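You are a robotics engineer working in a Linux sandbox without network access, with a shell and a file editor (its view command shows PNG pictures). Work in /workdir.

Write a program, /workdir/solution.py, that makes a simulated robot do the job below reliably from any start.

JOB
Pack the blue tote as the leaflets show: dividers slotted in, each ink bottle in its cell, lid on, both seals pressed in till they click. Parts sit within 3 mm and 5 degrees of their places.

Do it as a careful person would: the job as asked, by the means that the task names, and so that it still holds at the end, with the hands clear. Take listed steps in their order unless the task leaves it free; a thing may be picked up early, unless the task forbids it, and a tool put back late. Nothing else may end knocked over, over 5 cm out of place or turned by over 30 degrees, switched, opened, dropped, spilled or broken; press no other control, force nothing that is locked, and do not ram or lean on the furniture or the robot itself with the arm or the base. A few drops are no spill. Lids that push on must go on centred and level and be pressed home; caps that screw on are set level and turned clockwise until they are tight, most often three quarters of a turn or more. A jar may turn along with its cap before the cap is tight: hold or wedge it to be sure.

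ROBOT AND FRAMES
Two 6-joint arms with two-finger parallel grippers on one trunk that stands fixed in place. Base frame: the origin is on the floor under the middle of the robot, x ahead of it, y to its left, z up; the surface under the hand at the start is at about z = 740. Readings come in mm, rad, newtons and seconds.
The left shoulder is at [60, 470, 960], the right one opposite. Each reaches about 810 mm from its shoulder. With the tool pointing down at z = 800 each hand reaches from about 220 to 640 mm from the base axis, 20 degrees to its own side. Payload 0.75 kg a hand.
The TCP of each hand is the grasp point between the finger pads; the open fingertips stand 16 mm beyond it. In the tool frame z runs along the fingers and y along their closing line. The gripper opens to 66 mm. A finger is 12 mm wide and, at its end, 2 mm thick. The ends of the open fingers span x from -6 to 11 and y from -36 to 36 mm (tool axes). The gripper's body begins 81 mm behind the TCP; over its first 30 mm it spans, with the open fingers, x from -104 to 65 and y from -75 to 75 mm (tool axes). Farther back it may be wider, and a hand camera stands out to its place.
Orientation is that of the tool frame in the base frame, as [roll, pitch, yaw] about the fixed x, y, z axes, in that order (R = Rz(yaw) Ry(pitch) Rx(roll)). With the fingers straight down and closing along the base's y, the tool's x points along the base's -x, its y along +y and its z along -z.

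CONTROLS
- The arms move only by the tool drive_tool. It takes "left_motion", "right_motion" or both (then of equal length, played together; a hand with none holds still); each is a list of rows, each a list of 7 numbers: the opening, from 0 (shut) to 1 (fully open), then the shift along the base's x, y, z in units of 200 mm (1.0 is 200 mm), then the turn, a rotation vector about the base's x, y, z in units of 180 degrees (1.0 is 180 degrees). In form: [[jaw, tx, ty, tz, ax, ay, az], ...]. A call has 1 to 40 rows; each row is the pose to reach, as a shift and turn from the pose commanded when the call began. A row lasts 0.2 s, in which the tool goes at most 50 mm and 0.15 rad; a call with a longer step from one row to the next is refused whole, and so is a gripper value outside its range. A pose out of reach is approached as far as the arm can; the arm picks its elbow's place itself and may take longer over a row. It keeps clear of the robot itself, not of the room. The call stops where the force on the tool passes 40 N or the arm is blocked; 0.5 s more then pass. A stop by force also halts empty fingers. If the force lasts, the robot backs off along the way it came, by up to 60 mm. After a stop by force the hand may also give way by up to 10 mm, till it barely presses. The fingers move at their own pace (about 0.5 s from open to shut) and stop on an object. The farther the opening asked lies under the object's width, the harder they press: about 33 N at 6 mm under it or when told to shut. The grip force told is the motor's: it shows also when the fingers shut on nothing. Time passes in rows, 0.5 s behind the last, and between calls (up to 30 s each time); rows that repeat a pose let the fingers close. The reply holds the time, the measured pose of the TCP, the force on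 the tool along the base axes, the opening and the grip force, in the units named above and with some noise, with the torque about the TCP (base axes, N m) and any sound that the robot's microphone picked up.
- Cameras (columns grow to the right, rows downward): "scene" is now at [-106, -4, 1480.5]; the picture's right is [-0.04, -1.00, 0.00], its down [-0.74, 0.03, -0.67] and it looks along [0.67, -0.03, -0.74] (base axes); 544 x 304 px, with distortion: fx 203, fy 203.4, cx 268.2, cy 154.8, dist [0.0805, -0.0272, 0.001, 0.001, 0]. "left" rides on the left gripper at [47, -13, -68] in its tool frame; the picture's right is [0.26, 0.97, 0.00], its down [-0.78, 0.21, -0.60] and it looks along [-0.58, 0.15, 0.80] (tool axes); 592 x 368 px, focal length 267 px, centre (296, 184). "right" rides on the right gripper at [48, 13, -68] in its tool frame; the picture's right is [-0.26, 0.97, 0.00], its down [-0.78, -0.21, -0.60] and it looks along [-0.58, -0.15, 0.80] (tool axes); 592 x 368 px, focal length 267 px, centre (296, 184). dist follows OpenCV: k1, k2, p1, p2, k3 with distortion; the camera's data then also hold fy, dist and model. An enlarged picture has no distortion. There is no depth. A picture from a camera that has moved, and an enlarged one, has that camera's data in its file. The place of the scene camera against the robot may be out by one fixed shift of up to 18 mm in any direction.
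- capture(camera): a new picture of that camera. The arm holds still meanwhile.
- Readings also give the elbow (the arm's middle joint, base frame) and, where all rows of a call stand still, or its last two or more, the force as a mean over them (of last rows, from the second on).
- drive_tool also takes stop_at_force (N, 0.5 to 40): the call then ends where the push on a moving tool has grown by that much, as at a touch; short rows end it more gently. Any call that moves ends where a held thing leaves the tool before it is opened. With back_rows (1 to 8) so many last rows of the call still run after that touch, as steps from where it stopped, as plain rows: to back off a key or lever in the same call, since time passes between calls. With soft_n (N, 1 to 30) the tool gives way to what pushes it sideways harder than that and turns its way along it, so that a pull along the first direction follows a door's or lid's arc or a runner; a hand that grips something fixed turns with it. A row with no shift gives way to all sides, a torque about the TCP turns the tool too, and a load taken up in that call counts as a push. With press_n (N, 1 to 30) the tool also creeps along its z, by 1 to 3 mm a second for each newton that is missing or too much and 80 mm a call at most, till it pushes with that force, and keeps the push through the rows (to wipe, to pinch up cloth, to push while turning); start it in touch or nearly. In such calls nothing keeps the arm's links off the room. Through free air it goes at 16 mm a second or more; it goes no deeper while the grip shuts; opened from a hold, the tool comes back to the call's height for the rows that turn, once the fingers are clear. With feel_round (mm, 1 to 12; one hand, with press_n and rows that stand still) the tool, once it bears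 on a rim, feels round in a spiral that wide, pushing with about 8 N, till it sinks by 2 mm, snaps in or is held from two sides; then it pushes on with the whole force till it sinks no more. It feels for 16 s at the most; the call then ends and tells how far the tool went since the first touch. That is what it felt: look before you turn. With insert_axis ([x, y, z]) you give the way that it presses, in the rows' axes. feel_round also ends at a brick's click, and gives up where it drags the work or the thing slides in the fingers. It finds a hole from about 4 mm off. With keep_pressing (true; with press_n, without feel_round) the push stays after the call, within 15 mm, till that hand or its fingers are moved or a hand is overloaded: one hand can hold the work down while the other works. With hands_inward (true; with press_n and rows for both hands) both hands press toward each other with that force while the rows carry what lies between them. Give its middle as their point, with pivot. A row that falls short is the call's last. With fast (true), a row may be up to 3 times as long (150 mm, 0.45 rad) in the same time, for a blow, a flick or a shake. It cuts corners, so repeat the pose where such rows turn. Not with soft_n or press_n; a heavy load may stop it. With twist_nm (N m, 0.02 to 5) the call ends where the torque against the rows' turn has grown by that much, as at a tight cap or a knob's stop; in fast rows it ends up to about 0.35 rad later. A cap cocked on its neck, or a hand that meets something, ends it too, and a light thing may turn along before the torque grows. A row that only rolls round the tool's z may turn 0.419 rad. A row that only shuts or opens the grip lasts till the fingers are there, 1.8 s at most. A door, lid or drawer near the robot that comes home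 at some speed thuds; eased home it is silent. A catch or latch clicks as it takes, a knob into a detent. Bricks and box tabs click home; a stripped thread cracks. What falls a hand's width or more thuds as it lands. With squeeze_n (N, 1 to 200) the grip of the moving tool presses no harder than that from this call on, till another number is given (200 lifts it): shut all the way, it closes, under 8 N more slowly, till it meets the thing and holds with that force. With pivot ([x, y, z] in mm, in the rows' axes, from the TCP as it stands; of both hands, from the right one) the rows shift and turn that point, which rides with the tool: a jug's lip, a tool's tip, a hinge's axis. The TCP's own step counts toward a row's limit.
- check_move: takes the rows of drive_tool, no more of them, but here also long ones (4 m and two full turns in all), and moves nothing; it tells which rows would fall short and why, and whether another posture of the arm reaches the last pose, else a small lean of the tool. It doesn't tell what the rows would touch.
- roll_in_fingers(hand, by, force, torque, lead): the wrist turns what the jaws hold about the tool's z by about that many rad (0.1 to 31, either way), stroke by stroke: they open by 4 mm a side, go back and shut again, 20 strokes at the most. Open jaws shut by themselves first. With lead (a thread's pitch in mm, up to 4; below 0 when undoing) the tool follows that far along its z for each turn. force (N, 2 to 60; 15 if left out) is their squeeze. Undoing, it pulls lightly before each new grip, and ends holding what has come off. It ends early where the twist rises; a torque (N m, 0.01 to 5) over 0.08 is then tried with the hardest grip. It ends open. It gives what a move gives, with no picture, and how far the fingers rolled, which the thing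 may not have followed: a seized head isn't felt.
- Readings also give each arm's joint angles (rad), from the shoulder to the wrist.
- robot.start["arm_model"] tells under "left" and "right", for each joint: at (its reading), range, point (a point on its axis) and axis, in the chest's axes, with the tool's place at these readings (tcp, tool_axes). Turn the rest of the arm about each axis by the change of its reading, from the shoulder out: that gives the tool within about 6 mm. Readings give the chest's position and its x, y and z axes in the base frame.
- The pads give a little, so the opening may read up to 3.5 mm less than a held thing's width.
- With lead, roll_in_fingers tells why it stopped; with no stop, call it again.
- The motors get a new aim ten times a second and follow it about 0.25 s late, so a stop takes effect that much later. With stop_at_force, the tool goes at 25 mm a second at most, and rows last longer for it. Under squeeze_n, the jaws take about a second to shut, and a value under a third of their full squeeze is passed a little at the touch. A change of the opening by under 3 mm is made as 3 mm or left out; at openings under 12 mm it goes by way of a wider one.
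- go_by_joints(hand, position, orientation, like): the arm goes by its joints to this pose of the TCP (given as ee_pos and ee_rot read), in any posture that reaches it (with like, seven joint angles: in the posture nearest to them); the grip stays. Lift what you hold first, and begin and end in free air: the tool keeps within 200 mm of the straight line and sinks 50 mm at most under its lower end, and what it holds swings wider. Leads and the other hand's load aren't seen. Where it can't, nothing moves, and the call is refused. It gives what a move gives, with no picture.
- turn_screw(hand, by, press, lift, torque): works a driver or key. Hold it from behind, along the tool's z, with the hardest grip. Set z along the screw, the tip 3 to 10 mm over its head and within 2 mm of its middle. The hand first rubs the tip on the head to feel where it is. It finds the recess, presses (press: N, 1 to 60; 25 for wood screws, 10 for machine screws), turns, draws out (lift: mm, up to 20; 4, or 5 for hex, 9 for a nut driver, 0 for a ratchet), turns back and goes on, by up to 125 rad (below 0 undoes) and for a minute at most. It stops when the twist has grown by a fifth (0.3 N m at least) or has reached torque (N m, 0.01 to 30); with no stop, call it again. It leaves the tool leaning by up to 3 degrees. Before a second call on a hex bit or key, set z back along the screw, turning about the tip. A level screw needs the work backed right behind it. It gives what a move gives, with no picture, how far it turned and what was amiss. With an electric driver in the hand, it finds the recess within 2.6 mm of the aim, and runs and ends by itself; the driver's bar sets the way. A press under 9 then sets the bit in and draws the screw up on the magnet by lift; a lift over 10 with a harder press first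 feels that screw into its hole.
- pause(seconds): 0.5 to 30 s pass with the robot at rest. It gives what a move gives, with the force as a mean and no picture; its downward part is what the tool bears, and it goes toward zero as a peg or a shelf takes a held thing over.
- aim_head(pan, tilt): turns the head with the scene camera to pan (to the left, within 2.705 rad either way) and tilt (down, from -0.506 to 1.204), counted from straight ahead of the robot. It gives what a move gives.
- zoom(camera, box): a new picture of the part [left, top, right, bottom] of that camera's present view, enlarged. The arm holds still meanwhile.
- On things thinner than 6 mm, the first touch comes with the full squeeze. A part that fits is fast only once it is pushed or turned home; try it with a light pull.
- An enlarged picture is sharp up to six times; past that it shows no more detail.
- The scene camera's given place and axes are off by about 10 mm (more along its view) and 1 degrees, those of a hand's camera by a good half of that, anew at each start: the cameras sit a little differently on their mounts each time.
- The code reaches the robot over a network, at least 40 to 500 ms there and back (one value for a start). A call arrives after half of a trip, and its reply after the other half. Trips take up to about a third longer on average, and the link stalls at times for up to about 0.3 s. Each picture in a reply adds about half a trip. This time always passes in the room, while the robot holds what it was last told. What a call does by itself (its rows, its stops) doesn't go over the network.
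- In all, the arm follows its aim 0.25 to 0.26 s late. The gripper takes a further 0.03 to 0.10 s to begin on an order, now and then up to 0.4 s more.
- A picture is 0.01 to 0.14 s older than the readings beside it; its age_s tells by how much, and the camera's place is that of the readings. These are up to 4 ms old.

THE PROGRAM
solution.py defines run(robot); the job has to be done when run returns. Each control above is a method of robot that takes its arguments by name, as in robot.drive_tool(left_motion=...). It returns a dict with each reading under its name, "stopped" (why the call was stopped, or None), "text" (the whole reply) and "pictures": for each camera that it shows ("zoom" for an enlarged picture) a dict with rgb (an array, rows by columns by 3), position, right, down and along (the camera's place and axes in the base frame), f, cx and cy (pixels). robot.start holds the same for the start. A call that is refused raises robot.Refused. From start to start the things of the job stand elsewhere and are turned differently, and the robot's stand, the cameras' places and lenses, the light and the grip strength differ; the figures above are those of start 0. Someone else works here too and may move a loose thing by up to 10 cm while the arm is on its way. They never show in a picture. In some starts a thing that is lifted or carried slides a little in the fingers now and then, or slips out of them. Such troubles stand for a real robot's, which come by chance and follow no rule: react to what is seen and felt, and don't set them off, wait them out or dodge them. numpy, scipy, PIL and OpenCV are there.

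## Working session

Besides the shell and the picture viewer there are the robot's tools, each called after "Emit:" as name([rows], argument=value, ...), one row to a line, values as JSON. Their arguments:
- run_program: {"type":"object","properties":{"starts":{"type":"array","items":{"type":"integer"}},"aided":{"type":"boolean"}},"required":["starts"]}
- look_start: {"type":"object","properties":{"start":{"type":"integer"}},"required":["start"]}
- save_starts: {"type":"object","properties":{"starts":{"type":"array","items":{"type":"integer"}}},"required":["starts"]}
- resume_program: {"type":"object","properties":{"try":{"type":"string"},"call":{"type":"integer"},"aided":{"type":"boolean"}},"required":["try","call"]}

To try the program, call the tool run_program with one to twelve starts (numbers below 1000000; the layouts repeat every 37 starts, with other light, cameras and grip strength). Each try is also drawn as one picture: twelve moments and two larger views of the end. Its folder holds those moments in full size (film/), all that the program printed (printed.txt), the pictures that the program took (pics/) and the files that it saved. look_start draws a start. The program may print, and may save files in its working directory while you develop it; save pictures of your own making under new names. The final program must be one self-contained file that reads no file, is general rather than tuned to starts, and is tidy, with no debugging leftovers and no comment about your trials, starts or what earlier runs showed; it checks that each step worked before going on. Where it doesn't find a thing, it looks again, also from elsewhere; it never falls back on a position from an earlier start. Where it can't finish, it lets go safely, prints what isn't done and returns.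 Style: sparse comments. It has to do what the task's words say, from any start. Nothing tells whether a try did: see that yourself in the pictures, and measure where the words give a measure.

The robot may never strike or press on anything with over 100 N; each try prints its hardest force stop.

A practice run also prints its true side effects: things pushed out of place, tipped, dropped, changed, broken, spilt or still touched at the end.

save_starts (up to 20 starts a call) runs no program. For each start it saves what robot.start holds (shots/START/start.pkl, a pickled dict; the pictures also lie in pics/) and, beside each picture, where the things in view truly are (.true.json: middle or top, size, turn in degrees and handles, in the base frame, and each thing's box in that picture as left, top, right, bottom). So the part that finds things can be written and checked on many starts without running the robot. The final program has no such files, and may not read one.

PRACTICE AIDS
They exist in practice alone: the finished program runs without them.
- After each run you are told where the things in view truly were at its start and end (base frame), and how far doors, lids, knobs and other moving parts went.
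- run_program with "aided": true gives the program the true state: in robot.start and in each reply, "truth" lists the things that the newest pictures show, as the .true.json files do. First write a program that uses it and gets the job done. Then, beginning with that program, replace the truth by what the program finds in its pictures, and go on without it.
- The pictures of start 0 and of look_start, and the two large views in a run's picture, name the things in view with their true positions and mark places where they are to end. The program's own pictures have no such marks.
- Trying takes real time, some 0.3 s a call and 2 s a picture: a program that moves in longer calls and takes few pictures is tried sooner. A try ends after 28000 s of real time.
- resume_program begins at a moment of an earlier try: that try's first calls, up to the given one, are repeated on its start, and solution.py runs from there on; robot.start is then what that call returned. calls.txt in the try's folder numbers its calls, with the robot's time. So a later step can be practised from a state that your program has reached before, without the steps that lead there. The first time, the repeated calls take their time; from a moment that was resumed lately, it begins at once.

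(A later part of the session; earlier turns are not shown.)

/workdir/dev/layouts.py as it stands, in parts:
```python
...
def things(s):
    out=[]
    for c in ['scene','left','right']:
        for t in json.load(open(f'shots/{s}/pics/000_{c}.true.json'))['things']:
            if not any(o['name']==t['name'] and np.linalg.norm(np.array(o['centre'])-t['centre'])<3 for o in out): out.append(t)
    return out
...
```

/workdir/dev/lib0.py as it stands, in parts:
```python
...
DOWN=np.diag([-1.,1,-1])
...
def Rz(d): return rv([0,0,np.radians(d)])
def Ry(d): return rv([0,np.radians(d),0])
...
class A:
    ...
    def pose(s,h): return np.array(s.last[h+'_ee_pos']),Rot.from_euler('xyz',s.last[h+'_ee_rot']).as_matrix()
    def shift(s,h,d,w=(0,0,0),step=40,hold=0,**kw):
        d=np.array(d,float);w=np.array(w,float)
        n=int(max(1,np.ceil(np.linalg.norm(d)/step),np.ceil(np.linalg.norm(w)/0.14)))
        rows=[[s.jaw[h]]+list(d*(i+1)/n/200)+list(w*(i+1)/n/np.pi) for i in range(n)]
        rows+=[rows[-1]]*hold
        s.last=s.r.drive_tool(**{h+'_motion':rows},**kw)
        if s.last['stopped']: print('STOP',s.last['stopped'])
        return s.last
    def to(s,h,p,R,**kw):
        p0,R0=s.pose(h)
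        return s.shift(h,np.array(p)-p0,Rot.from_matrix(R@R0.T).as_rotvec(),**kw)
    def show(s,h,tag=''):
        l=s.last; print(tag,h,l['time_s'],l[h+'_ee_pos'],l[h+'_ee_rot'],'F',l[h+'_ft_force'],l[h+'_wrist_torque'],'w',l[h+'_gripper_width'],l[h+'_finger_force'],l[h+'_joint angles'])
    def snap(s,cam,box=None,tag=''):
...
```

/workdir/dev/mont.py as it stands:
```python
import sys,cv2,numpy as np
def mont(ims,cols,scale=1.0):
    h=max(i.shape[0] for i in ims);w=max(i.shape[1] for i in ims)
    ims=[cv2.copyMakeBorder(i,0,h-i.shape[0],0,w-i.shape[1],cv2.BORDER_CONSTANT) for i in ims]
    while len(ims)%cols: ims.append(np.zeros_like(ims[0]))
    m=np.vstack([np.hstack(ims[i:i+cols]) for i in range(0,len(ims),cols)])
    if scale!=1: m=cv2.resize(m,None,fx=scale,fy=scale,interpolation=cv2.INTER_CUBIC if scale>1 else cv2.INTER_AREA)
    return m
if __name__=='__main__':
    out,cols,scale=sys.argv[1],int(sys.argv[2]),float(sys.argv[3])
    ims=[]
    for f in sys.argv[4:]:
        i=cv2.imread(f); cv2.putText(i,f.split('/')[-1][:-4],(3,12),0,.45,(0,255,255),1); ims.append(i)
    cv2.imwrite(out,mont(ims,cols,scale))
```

```bash
cd /workdir; ls runs/006_start1; head -24 runs/006_start1/printed.txt | cut -c1-230; python3 dev/mont.py dev/m.png 3 1.0 runs/006_start1/pics/0[0-9][1-9]*zoom*.png runs/006_start1/pics/0[1-9]0*zoom*.png runs/006_start1/pics/02*right.png
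```

```text
calls.txt
film
film.png
log.pkl
pics
printed.txt
solution.py
 right 5.0 [331.5, -97.7, 1045.7] [-3.114, 0.864, -3.105] F [3.8, 10.0, 1.1] [-0.03, 0.09, 0.02] w 66.0 0.0 [1.26, 0.138, 0.0, 1.681, -0.901, 1.176, 1.538]
 right 8.7 [330.0, -102.8, 1055.7] [2.265, 0.107, 1.611] F [-0.3, -3.5, 0.1] [-0.81, -0.04, 0.55] w 66.0 0.0 [1.271, 0.134, 0.0, 1.66, -0.911, 1.234, 3.018]
 right 10.8 [328.8, -101.9, 1055.4] [2.274, 0.098, 1.611] F [-0.5, -4.4, 0.9] [-0.71, 0.09, 0.44] w 0.0 25.5 [1.271, 0.134, 0.0, 1.655, -0.901, 1.234, 3.018]
 right 14.3 [330.6, -97.0, 1053.8] [2.061, 0.759, 2.752] F [4.0, 7.4, -0.9] [0.09, -0.05, -0.07] w 0.0 25.4 [1.021, -0.157, 0.0, 2.227, -2.236, 0.229, 3.065]
 right 16.3 [329.7, -96.8, 1053.7] [2.066, 0.765, 2.763] F [3.1, 5.0, -2.8] [0.11, -0.06, -0.11] w 66.0 0.1 [1.021, -0.159, 0.0, 2.227, -2.241, 0.223, 3.06]
 right 17.7 [329.3, -95.9, 1055.4] [2.07, 0.794, 2.78] F [3.0, 6.1, 0.2] [-0.09, 0.11, 0.1] w 66.0 0.0 [1.021, -0.161, 0.0, 2.227, -2.279, 0.227, 3.067]
 right 19.2 [329.4, -97.3, 1056.5] [2.068, 0.791, 2.773] F [5.0, 5.9, -1.5] [0.03, 0.1, 0.08] w 66.0 0.0 [1.021, -0.164, 0.0, 2.229, -2.262, 0.227, 3.053]
 right 20.8 [325.9, -96.7, 1052.9] [2.083, 0.757, 2.791] F [-1.3, 4.1, -2.1] [0.04, -0.09, -0.06] w 25.9 0.0 [1.019, -0.166, 0.0, 2.229, -2.222, 0.197, 3.037]
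 right 22.5 [332.0, -109.8, 1043.2] [2.202, 0.724, 2.868] F [-0.9, 1.2, -2.6] [0.02, 0.01, -0.13] w 25.9 0.0 [0.976, -0.18, 0.0, 2.215, -1.583, 0.117, 2.381]
 right 24.3 [332.4, -109.0, 1045.5] [2.187, 0.723, 2.857] F [-1.0, 2.8, -0.3] [-0.04, -0.05, -0.11] w 66.0 0.1 [0.976, -0.182, 0.0, 2.213, -1.648, 0.115, 2.45]
 right 26.7 [332.5, -109.5, 1045.1] [2.19, 0.719, 2.855] F [1.2, 0.2, -0.9] [-0.04, 0.0, 0.15] w 33.1 0.0 [0.974, -0.182, 0.0, 2.213, -1.602, 0.115, 2.407]
 right 29.1 [332.3, -109.2, 1045.7] [2.188, 0.716, 2.855] F [1.0, 0.7, -1.5] [-0.01, 0.01, -0.11] w 4.1 0.0 [0.974, -0.182, 0.0, 2.211, -1.599, 0.113, 2.407]
 right 31.3 [332.2, -108.9, 1046.0] [2.185, 0.714, 2.855] F [1.5, 3.4, -1.9] [0.01, -0.01, -0.1] w 0.0 25.9 [0.974, -0.183, 0.0, 2.211, -1.597, 0.11, 2.407]
small steps
[1.5 0.  0. ] right 32.9 [333.3, -109.6, 1046.1] [2.185, 0.714, 2.855] F [-1.4, 0.5, -1.2] [0.01, -0.03, -0.13] w 0.0 25.6 [0.969, -0.183, 0.0, 2.211, -1.592, 0.105, 2.4]
[1.5 0.  0. ] right 33.9 [334.0, -110.2, 1046.3] [2.185, 0.712, 2.855] F [-1.9, 1.3, -1.4] [0.02, -0.04, -0.14] w 0.0 26.0 [0.963, -0.183, 0.0, 2.21, -1.587, 0.101, 2.393]
[1.5 0.  0. ] right 35.0 [334.5, -110.3, 1046.8] [2.184, 0.712, 2.854] F [-2.2, -1.3, -1.3] [0.0, -0.01, -0.09] w 0.0 25.4 [0.962, -0.183, 0.0, 2.21, -1.583, 0.098, 2.388]
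[1.5 0.  0. ] right 36.0 [336.4, -110.7, 1048.1] [2.183, 0.716, 2.855] F [-4.0, -2.9, -0.8] [-0.03, -0.04, -0.08] w 0.0 25.8 [0.956, -0.183, 0.0, 2.206, -1.59, 0.094, 2.389]
[1.5 0.  0. ] right 37.0 [337.4, -110.7, 1050.1] [2.177, 0.717, 2.85] F [-4.8, -4.3, 0.7] [0.01, -0.01, -0.12] w 0.0 25.2 [0.953, -0.183, 0.0, 2.203, -1.59, 0.091, 2.389]
[1.5 0.  0. ] right 38.1 [338.8, -110.2, 1050.6] [2.175, 0.717, 2.848] F [-5.0, -5.7, 0.2] [-0.01, 0.0, -0.14] w 0.0 26.3 [0.951, -0.18, 0.0, 2.199, -1.59, 0.089, 2.389]
[-1.5  0.   0. ] right 39.1 [338.9, -110.1, 1051.0] [2.175, 0.721, 2.85] F [-1.2, -2.1, 1.1] [0.04, 0.0, 0.07] w 0.0 26.0 [0.949, -0.18, 0.0, 2.197, -1.602, 0.089, 2.396]
[-1.5  0.   0. ] right 40.1 [339.5, -110.4, 1051.0] [2.176, 0.721, 2.848] F [1.3, -0.5, 0.2] [-0.01, -0.08, 0.16] w 0.0 25.9 [0.949, -0.18, 0.0, 2.197, -1.6, 0.091, 2.396]
[-1.5  0.   0. ] right 41.2 [339.7, -110.7, 1051.0] [2.175, 0.721, 2.845] F [2.9, 2.6, -1.1] [-0.04, -0.04, 0.16] w 0.0 25.6 [0.949, -0.18, 0.0, 2.197, -1.599, 0.093, 2.396]
[-1.5  0.   0. ] right 42.2 [339.4, -110.6, 1051.0] [2.175, 0.721, 2.845] F [4.6, 3.2, -0.5] [-0.01, -0.03, 0.14] w 0.0 25.9 [0.951, -0.182, 0.0, 2.197, -1.597, 0.094, 2.396]
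```

View /workdir/dev/m.png

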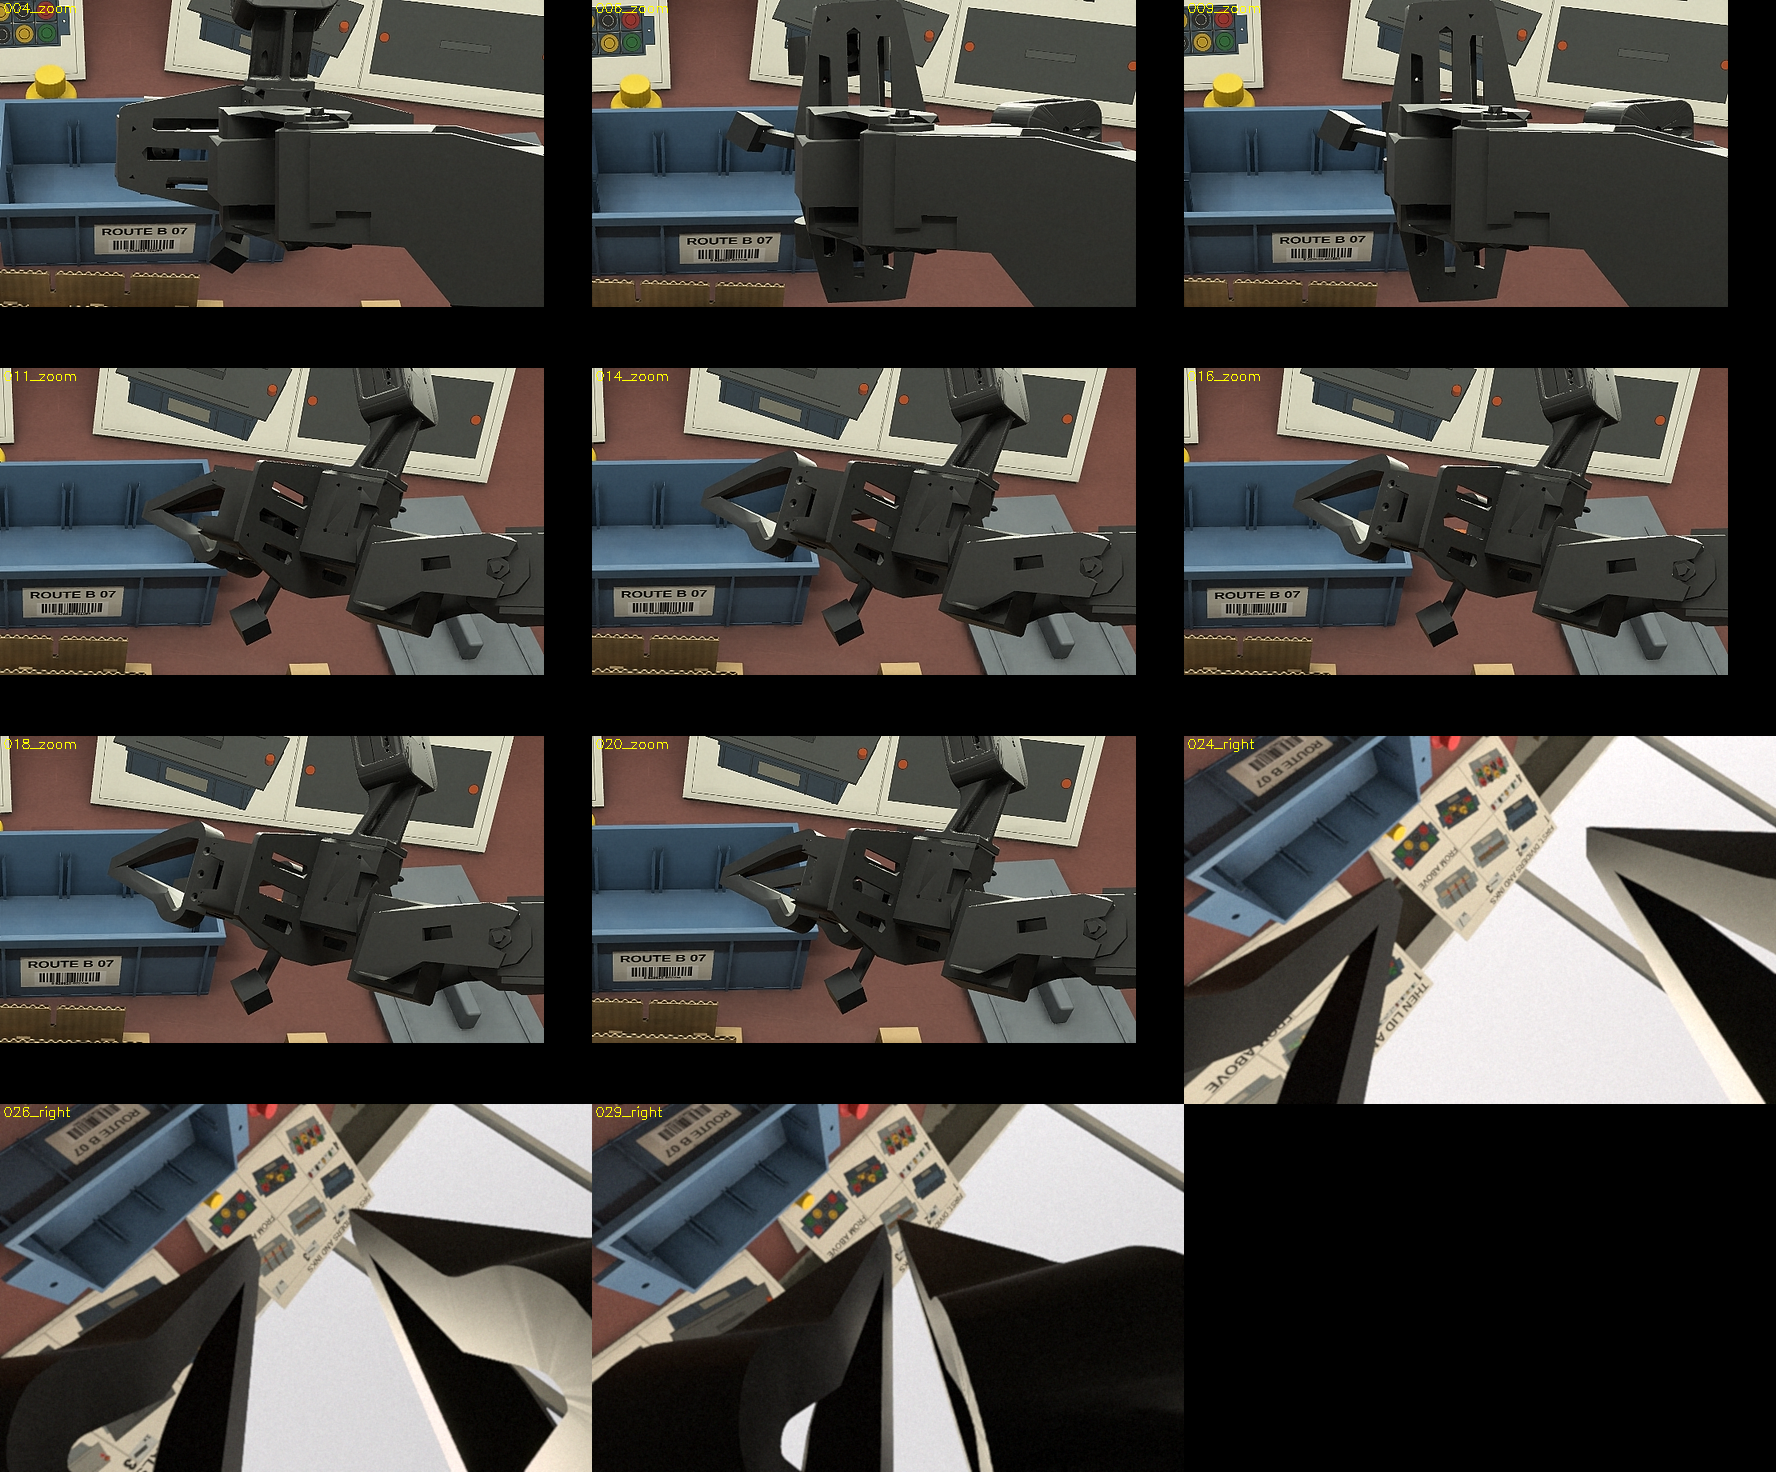

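```bash
cd /workdir; cat > dev/all_scene.py <<'E'
import pickle,cv2,numpy as np,sys
sys.path.insert(0,'dev')
from mont import mont
from layouts import things
ims=[]
for s in range(36):
    d=pickle.load(open(f'shots/{s}/start.pkl','rb'));p=d['pictures']['scene']
    im=p['rgb'][40:240,110:440,::-1].copy(); cv2.putText(im,str(s),(3,15),0,.5,(0,255,255),1); ims.append(im)
cv2.imwrite('dev/m.png',mont(ims,6))
for s in range(37):
    T=things(s); o=[]
    for t in T:
        c=t['centre']; dl=np.hypot(c[0]-60,c[1]-470);dr=np.hypot(c[0]-60,c[1]+470)
        if ('bottle' in t['name'] and dl>640) or ('seal' in t['name'] and dr>600) or 'rack' in t['name']: o.append((t['name'][:8],int(c[0]),int(c[1]),int(dl),int(dr))+((t['size'],t['foot_top_z']) if 'rack' in t['name'] else ()))
    d=pickle.load(open(f'shots/{s}/start.pkl','rb'))
    print(s,[t['centre'][:2] for t in T if t['name']=='blue tote'][0],o)
E
python3 dev/all_scene.py
```

```text
0 [548.0, -141.0] [('yellow i', 679, 159, 692, 882)]
1 [540.0, -50.0] [('yellow i', 660, 37, 739, 785)]
2 [540.0, 50.0] [('green in', 661, 179, 667, 884)]
3 [483.0, 61.0] []
4 [579.0, -58.0] [('yellow i', 678, 181, 682, 897)]
5 [511.0, -44.0] [('yellow i', 667, 107, 707, 837)]
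6 [528.0, -9.0] []
7 [523.0, 74.0] [('black in', 674, 186, 676, 898)]
8 [535.0, -85.0] [('yellow i', 646, 150, 667, 853)]
9 [622.0, -193.0] [('red ink ', 492, -126, 736, 552), ('yellow i', 683, 165, 693, 889), ('green in', 470, -34, 649, 598)]
10 [522.0, -148.0] [('yellow i', 594, 80, 661, 766), ('black in', 644, 168, 657, 864), ('orange s', 673, -141, 865, 695)]
11 [648.0, -161.0] [('red ink ', 617, 119, 658, 810), ('yellow i', 719, 140, 737, 897), ('green in', 722, 338, 675, 1044)]
12 [532.0, -106.0] [('yellow i', 654, 158, 670, 864)]
13 [520.0, -173.0] [('green in', 653, 178, 660, 878), ('divider ', 357, -135, 673, 447, [300.0, 100.0, 22.0], [740.0, 762.0])]
14 [529.0, -151.0] []
15 [470.0, -201.0] [('red ink ', 614, 82, 676, 782), ('black in', 624, -119, 815, 664)]
16 [540.0, -50.0] [('yellow i', 664, 137, 689, 856), ('black in', 664, 239, 646, 931)]
17 [528.0, 57.0] [('yellow i', 660, 162, 674, 871), ('orange s', 596, -172, 836, 613)]
18 [481.0, -73.0] [('green in', 624, 60, 697, 773)]
19 [535.0, 6.0] []
20 [564.0, 1.0] [('orange s', 645, -206, 893, 641)]
21 [499.0, 41.0] []
22 [490.0, -50.0] []
23 [496.0, 72.0] [('red ink ', 621, 143, 649, 830), ('orange s', 604, -163, 834, 624)]
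24 [560.0, -27.0] [('yellow i', 681, 61, 743, 817)]
25 [563.0, -55.0] [('red ink ', 659, 157, 675, 867), ('yellow i', 725, 244, 702, 975)]
26 [576.0, -44.0] [('yellow i', 646, 185, 651, 878), ('green in', 702, 287, 667, 992)]
27 [516.0, 33.0] [('black in', 662, 94, 709, 824)]
28 [516.0, -155.0] [('red ink ', 697, 166, 705, 900), ('yellow i', 590, 87, 653, 768), ('red ink ', 640, -175, 867, 650), ('divider ', 365, -150, 690, 442, [300.0, 100.0, 22.0], [740.0, 762.0])]
29 [513.0, -46.0] [('black in', 659, 90, 709, 820)]
30 [563.0, -69.0] [('divider ', 346, -58, 600, 501, [300.0, 100.0, 22.0], [740.0, 762.0])]
31 [577.0, -2.0] [('yellow i', 671, 218, 660, 920), ('black in', 694, 363, 642, 1046)]
32 [475.0, -1.0] [('green in', 602, 30, 698, 737)]
33 [583.0, -27.0] []
34 [540.0, -150.0] [('red ink ', 625, 158, 645, 844), ('yellow i', 663, 58, 730, 801), ('black in', 676, -74, 821, 732)]
35 [521.0, 45.0] [('yellow i', 667, 103, 709, 834), ('black in', 665, 218, 655, 916)]
36 [523.0, 59.0] [('green in', 666, 256, 642, 945)]
```

View /workdir/dev/m.png

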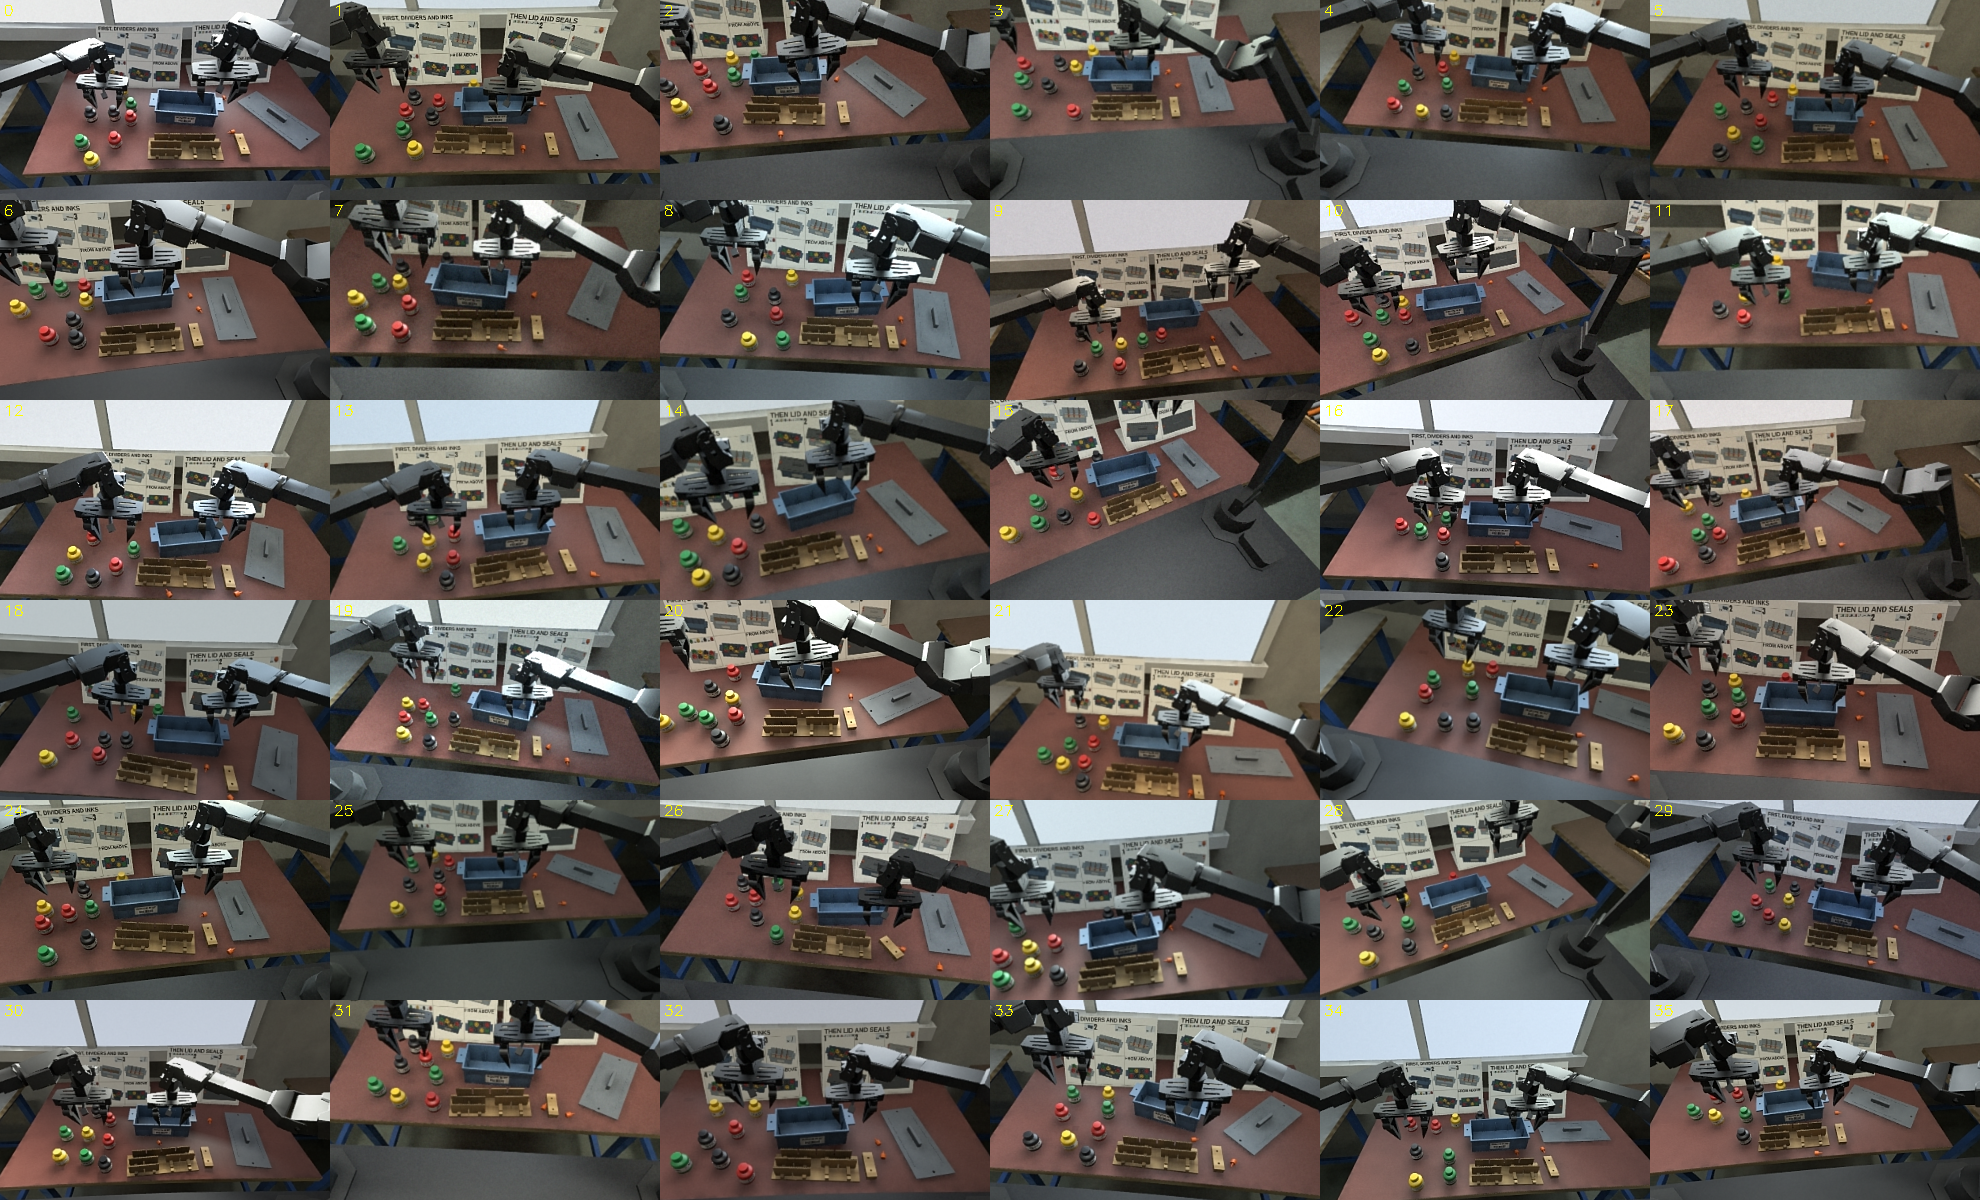

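```bash
cd /workdir; cat > dev/kin0.py <<'E'
SH={'left':np.array([60.,470,960]),'right':np.array([60.,-470,960])}
SG={'left':-1,'right':1}
L1=np.hypot(60,300);A1=np.arctan2(60,300);L2=300.;L3=199.8
TOOL=np.array([[0,0,1.],[0,1,0],[-1,0,0]])
def rx(a): c,s=np.cos(a),np.sin(a); return np.array([[1,0,0],[0,c,-s],[0,s,c]])
def ry(a): c,s=np.cos(a),np.sin(a); return np.array([[c,0,s],[0,1,0],[-s,0,c]])
def rz(a): c,s=np.cos(a),np.sin(a); return np.array([[c,-s,0],[s,c,0],[0,0,1]])
def fk(h,q):
    g=SG[h]; B=rz(g*q[0]); e=SH[h]+B@ry(q[1])@np.array([60.,0,300]); F=B@ry(q[1]+q[2]-np.pi/2)
    w=e+L2*F[:,0]; W=F@rx(g*q[3])@ry(q[4])@rx(g*q[5])
    return w+L3*W[:,0],W@TOOL
def ik(h,p,R):
    g=SG[h]; d=np.array(p)-L3*R[:,2]-SH[h]; D=np.linalg.norm(d)
    if D>L1+L2-0.5: return None
    az=np.arctan2(d[1],d[0]); el=np.arctan2(d[2],np.hypot(d[0],d[1]))
    a=np.arccos((L1**2+D**2-L2**2)/(2*L1*D)); b=np.arccos((L2**2+D**2-L1**2)/(2*L2*D))
    q1=np.pi/2-A1-el-a; q2=np.pi/2-q1-(el-b)
    M=(rz(az)@ry(q1+q2-np.pi/2)).T@R@TOOL.T
    return np.array([g*az,q1,q2,g*np.arctan2(M[1,0],-M[2,0]),np.arccos(np.clip(M[0,0],-1,1)),g*np.arctan2(M[0,1],M[0,2])])
def joints(r,h): return np.delete(np.array(r[h+'_joint angles']),2)
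def lean(h,p,tilt,roll=0,daz=0):
    d=np.array(p)-SH[h]; az=np.arctan2(d[1],d[0])+np.radians(daz)
    return rz(az)@Ry(-tilt)@DOWN@Rz(roll)
E
cat dev/lib0.py dev/kin0.py - > dev/t.py <<'E'
for s in range(4):
  d=pickle.load(open(f'shots/{s}/start.pkl','rb'))
  for h in SH:
    q=np.delete(np.array(d['arm_model'][h]['at']),2); p,R=fk(h,q)
    Rr=Rot.from_euler('xyz',d[h+'_ee_rot']).as_matrix()
    print(p-d['arm_model'][h]['tcp']-[0,0,960], p-d[h+'_ee_pos'], Rot.from_matrix(R@Rr.T).as_rotvec()*1000, (ik(h,p,R)-q)*1000, d['chest position'],d['chest axes'][0])
E
python3 dev/t.py
cat dev/lib0.py dev/kin0.py - > solution.py <<'E'
import time
def run(robot):
    a=A(robot); t0=time.time()
    a.to('left',[300,480,1050],DOWN)
    h='right'
    P=np.array([480,-180,930.]); R=lean(h,P,5)
    a.last=robot.go_by_joints(hand=h,position=list(P),orientation=list(Rot.from_matrix(R).as_euler('xyz')))
    def rep(tag):
        p,Rr=a.pose(h); l=a.last
        print('%-10s t%.1f'%(tag,l['time_s']),'dp',p-P,'dq',((ik(h,p,Rr)-ik(h,P,R))*1000).round(1),'F',l[h+'_ft_force'])
    rep('goj')
    for t in (1,2,4,8,16):
        a.last=robot.pause(seconds=t); rep('pause')
    for d in ([20,0,0],[-20,0,0],[0,20,0],[0,-20,0],[0,0,20],[0,0,-20]):
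        a.shift(h,d,step=10); P=P+d; rep(str(d))
        for t in (0.5,1,2,4,8):
            a.last=robot.pause(seconds=t); rep('pause')
    print('real',time.time()-t0)
    for k in range(2):
      for d in ([20,0,0],[-20,0,0],[0,20,0],[0,-20,0],[0,0,20],[0,0,-20]):
        a.shift(h,d,step=10); P=P+d; rep(str(d))
        q0=ik(h,P,R); amp=np.array([14,14,20,30,30,30])*1e-3*(1,0.6)[k]
        rows=[]
        for i in range(24):
            p,Rr=fk(h,q0+amp*(1-i/23)*(1 if (i//2)%2 else -1))
            rows.append([1]+list((p-P)/200)+list(Rot.from_matrix(Rr@R.T).as_rotvec()/np.pi))
        a.last=robot.drive_tool(right_motion=rows); rep('  dither')
    print('real',time.time()-t0)
    for ax in range(3):
        for sg in (1,1,1,1,1,1,1,1,-1,-1,-1,-1,-1,-1,-1,-1):
            d=np.zeros(3); d[ax]=sg*1.5; P=P+d
            a.shift(h,d); rep(str(d))
    print('real',time.time()-t0)
E
```

```text
[ 0.17 -0.31 -0.22] [ 0.17 -0.31 -0.22] [-0.09  1.62 -0.77] [ 0. -0.  0. -0.  0. -0.] [-0.1, -0.1, 960.0] [1.0, 0.0004, 0.0]
[ 0.19  0.39 -0.15] [-0.21  0.39 -0.35] [-0.74  1.13 -0.51] [ 0. -0.  0. -0. -0.  0.] [-0.1, -0.1, 960.0] [1.0, 0.0004, 0.0]
[ 0.28 -0.29 -0.1 ] [ 0.28 -0.19 -0.1 ] [-1.04  1.06 -0.38] [-0. -0.  0. -0. -0. -0.] [0.0, 0.0, 960.0] [1.0, 0.0, 0.0]
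[ 0.17  0.31 -0.27] [ 0.07  0.21 -0.37] [0.44 1.04 0.27] [ 0. -0.  0. -0. -0. -0.] [0.0, 0.0, 960.0] [1.0, 0.0, 0.0]
[ 0.26 -0.31 -0.02] [ 0.36 -0.31 -0.02] [-1.   -0.26 -0.73] [ 0.  0. -0. -0.  0.  0.] [-0.1, 0.1, 960.1] [1.0, 0.0004, 0.0]
[ 0.14  0.35 -0.26] [ 0.14  0.25 -0.36] [-0.02  1.51  0.5 ] [ 0.  0.  0.  0. -0.  0.] [-0.1, 0.1, 960.1] [1.0, 0.0004, 0.0]
[ 0.38 -0.1   0.02] [ 0.38 -0.2   0.12] [-0.29  0.65  0.47] [ 0. -0.  0.  0.  0.  0.] [-0.2, -0.0, 960.1] [1.0, 0.0, 0.0]
[ 0.1   0.25 -0.46] [ 0.    0.15 -0.46] [-0.68  1.35  2.11] [ 0.  0. -0. -0. -0.  0.] [-0.2, -0.0, 960.1] [1.0, 0.0, 0.0]
```

Emit:
run_program(starts=[1])

```text
start 1: the program ran to its end; ended at 297 s after 115 calls; force stops 0; side effects: none; picture: runs/007_start1/film.png
truly, at the start (base frame, mm): blue tote middle [540.0, -50.0, 783.0], turned -90.0 degrees; long divider middle [420.0, 31.0, 774.0], turned -93.0 degrees; short divider middle [388.0, 111.0, 774.0], turned -93.0 degrees; short divider middle [380.0, -45.0, 774.0], turned -93.0 degrees; short divider middle [352.0, 113.0, 774.0], turned -93.0 degrees; red ink bottle middle [519.0, 309.0, 776.0], turned 166.0 degrees; black ink bottle middle [495.0, 202.0, 776.0], turned -90.0 degrees; yellow ink bottle middle [660.0, 37.0, 776.0], turned 164.0 degrees; green ink bottle middle [426.0, 300.0, 776.0], turned -40.0 degrees; green ink bottle middle [332.0, 411.0, 776.0], turned 168.0 degrees; yellow ink bottle middle [338.0, 240.0, 776.0], turned -126.0 degrees; black ink bottle middle [608.0, 293.0, 776.0], turned 151.0 degrees; red ink bottle middle [570.0, 184.0, 776.0], turned -83.0 degrees; grey tote lid middle [467.0, -401.0, 757.0], turned 3.0 degrees; orange seal middle [347.0, -148.0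, 749.0], turned -8.0 degrees; orange seal middle [575.0, -263.0, 749.0], turned 80.0 degrees
truly, at the end (base frame, mm): blue tote middle [540.0, -50.0, 783.0], turned -90.0 degrees; long divider middle [420.0, 31.0, 774.0], turned -93.0 degrees; short divider middle [388.0, 111.0, 774.0], turned -93.0 degrees; short divider middle [380.0, -45.0, 774.0], turned -93.0 degrees; short divider middle [352.0, 113.0, 774.0], turned -93.0 degrees; red ink bottle middle [519.0, 309.0, 776.0], turned 166.0 degrees; black ink bottle middle [495.0, 202.0, 776.0], turned -90.0 degrees; yellow ink bottle middle [660.0, 37.0, 776.0], turned 164.0 degrees; green ink bottle middle [426.0, 300.0, 776.0], turned -40.0 degrees; green ink bottle middle [332.0, 411.0, 776.0], turned 168.0 degrees; yellow ink bottle middle [338.0, 240.0, 776.0], turned -126.0 degrees; black ink bottle middle [608.0, 293.0, 776.0], turned 151.0 degrees; red ink bottle middle [570.0, 184.0, 776.0], turned -83.0 degrees; grey tote lid middle [467.0, -401.0, 757.0], turned 3.0 degrees; orange seal middle [347.0, -148.0, 749.0], turned -8.0 degrees; orange seal middle [575.0, -263.0, 749.0], turned 80.0 degrees
0 dp [ -3.3  -5.2 -12.2] dq [-5.5  9.7 23.6  2.7 -4.1 -7.5] F [-7.8, -6.3, -0.8]
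[ 0.  -1.5  0. ] t273.0 dp [ -2.9  -3.3 -11.4] dq [-2.9 14.4 12.9  2.4  1.9 -4.8] F [-2.5, -1.9, 0.0]
[ 0.  -1.5  0. ] t274.0 dp [ -2.8  -1.7 -11.4] dq [-0.4 17.4  7.8  2.2  3.  -2.2] F [0.9, 1.3, 1.3]
[ 0.  -1.5  0. ] t275.0 dp [ -2.8  -0.2 -11.4] dq [ 2.9 20.7  2.3 -0.2  5.3  1.7] F [0.4, 0.2, 0.9]
[ 0.  -1.5  0. ] t276.0 dp [ -2.8   1.3 -11.5] dq [ 5.4 24.7 -4.2 -0.4  8.8  4.2] F [5.2, 4.4, 1.6]
[ 0.  -1.5  0. ] t277.1 dp [ -3.8   1.8 -13.6] dq [ 6.9 27.4 -1.7  0.6  7.6  5.5] F [7.1, 7.6, -0.2]
[ 0.  -1.5  0. ] t278.1 dp [ -3.9   2.2 -14.5] dq [ 8.1 30.2 -3.4 -0.6  8.5  7. ] F [8.2, 6.9, 0.4]
[ 0.  -1.5  0. ] t279.2 dp [ -3.5   2.  -15.9] dq [ 7.1 32.8 -3.1  0.2  6.5  5.7] F [9.5, 7.8, -0.1]
[ 0.  -1.5  0. ] t280.2 dp [ -3.9   2.3 -17.3] dq [ 8.  34.9 -1.9  0.1  5.2  6.7] F [9.9, 7.6, 0.0]
[0.  0.  1.5] t281.2 dp [ -3.8   1.6 -19.1] dq [ 6.8 36.6  1.3  0.2  2.3  5.4] F [9.2, 7.6, -2.3]
[0.  0.  1.5] t282.3 dp [ -4.    1.1 -20. ] dq [ 6.6 37.   3.7 -0.9  1.6  5.5] F [7.6, 6.5, -2.4]
[0.  0.  1.5] t283.3 dp [ -4.4   0.6 -20.3] dq [ 6.2 34.9  8.4 -0.8 -1.   5.2] F [7.4, 5.5, -3.3]
[0.  0.  1.5] t284.5 dp [ -5.1  -0.1 -21.8] dq [ 5.8 36.  11.5 -0.6 -0.2  4.7] F [2.6, 3.3, -4.3]
[0.  0.  1.5] t285.5 dp [ -5.4  -0.5 -22.9] dq [ 5.5 35.7 15.7 -0.6 -3.1  4.4] F [2.6, 3.0, -3.4]
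[0.  0.  1.5] t286.6 dp [ -5.6  -0.9 -22.2] dq [ 5.1 36.3 12.2 -0.8  3.8  4. ] F [-0.1, 1.5, -4.9]
[0.  0.  1.5] t287.6 dp [ -5.5  -0.9 -23.1] dq [ 5.  37.1 13.9 -0.7  1.3  3.9] F [-0.5, 0.2, -3.9]
[0.  0.  1.5] t288.7 dp [ -5.7  -0.8 -23.3] dq [ 5.4 36.6 15.4 -0.8  0.3  4.3] F [1.1, 1.3, -4.8]
[ 0.   0.  -1.5] t289.7 dp [ -5.5  -0.7 -21.4] dq [ 5.3 36.1  9.8 -0.8  6.4  4.2] F [3.0, 2.3, -3.9]
[ 0.   0.  -1.5] t290.7 dp [ -4.5  -0.3 -19.2] dq [ 4.9 34.7  4.8 -0.8  7.8  3.8] F [7.6, 5.9, -1.0]
[ 0.   0.  -1.5] t291.8 dp [ -4.4  -0.3 -17.6] dq [ 4.7 32.4  3.3 -0.8  9.6  3.6] F [5.9, 5.2, -1.4]
[ 0.   0.  -1.5] t292.9 dp [ -3.2   0.5 -16.1] dq [ 4.2 31.5 -0.2  0.5  6.9  2.8] F [7.9, 6.8, 0.1]
[ 0.   0.  -1.5] t293.9 dp [ -2.7   0.5 -14.5] dq [ 4.1 29.  -1.1 -0.8  6.4  3. ] F [8.0, 6.1, 0.3]
[ 0.   0.  -1.5] t295.0 dp [ -3.1   0.1 -15. ] dq [ 3.9 29.   0.5 -0.8  6.8  2.8] F [10.1, 7.5, 0.6]
[ 0.   0.  -1.5] t296.0 dp [ -3.2   0.  -13.9] dq [ 3.5 26.9  0.2  0.3  8.1  2.1] F [8.5, 6.0, -0.5]
[ 0.   0.  -1.5] t297.0 dp [ -3.2   0.  -12.8] dq [ 3.4 24.7  0.4  0.5  8.2  2. ] F [6.2, 5.1, -0.1]
real 249.0170967578888
```

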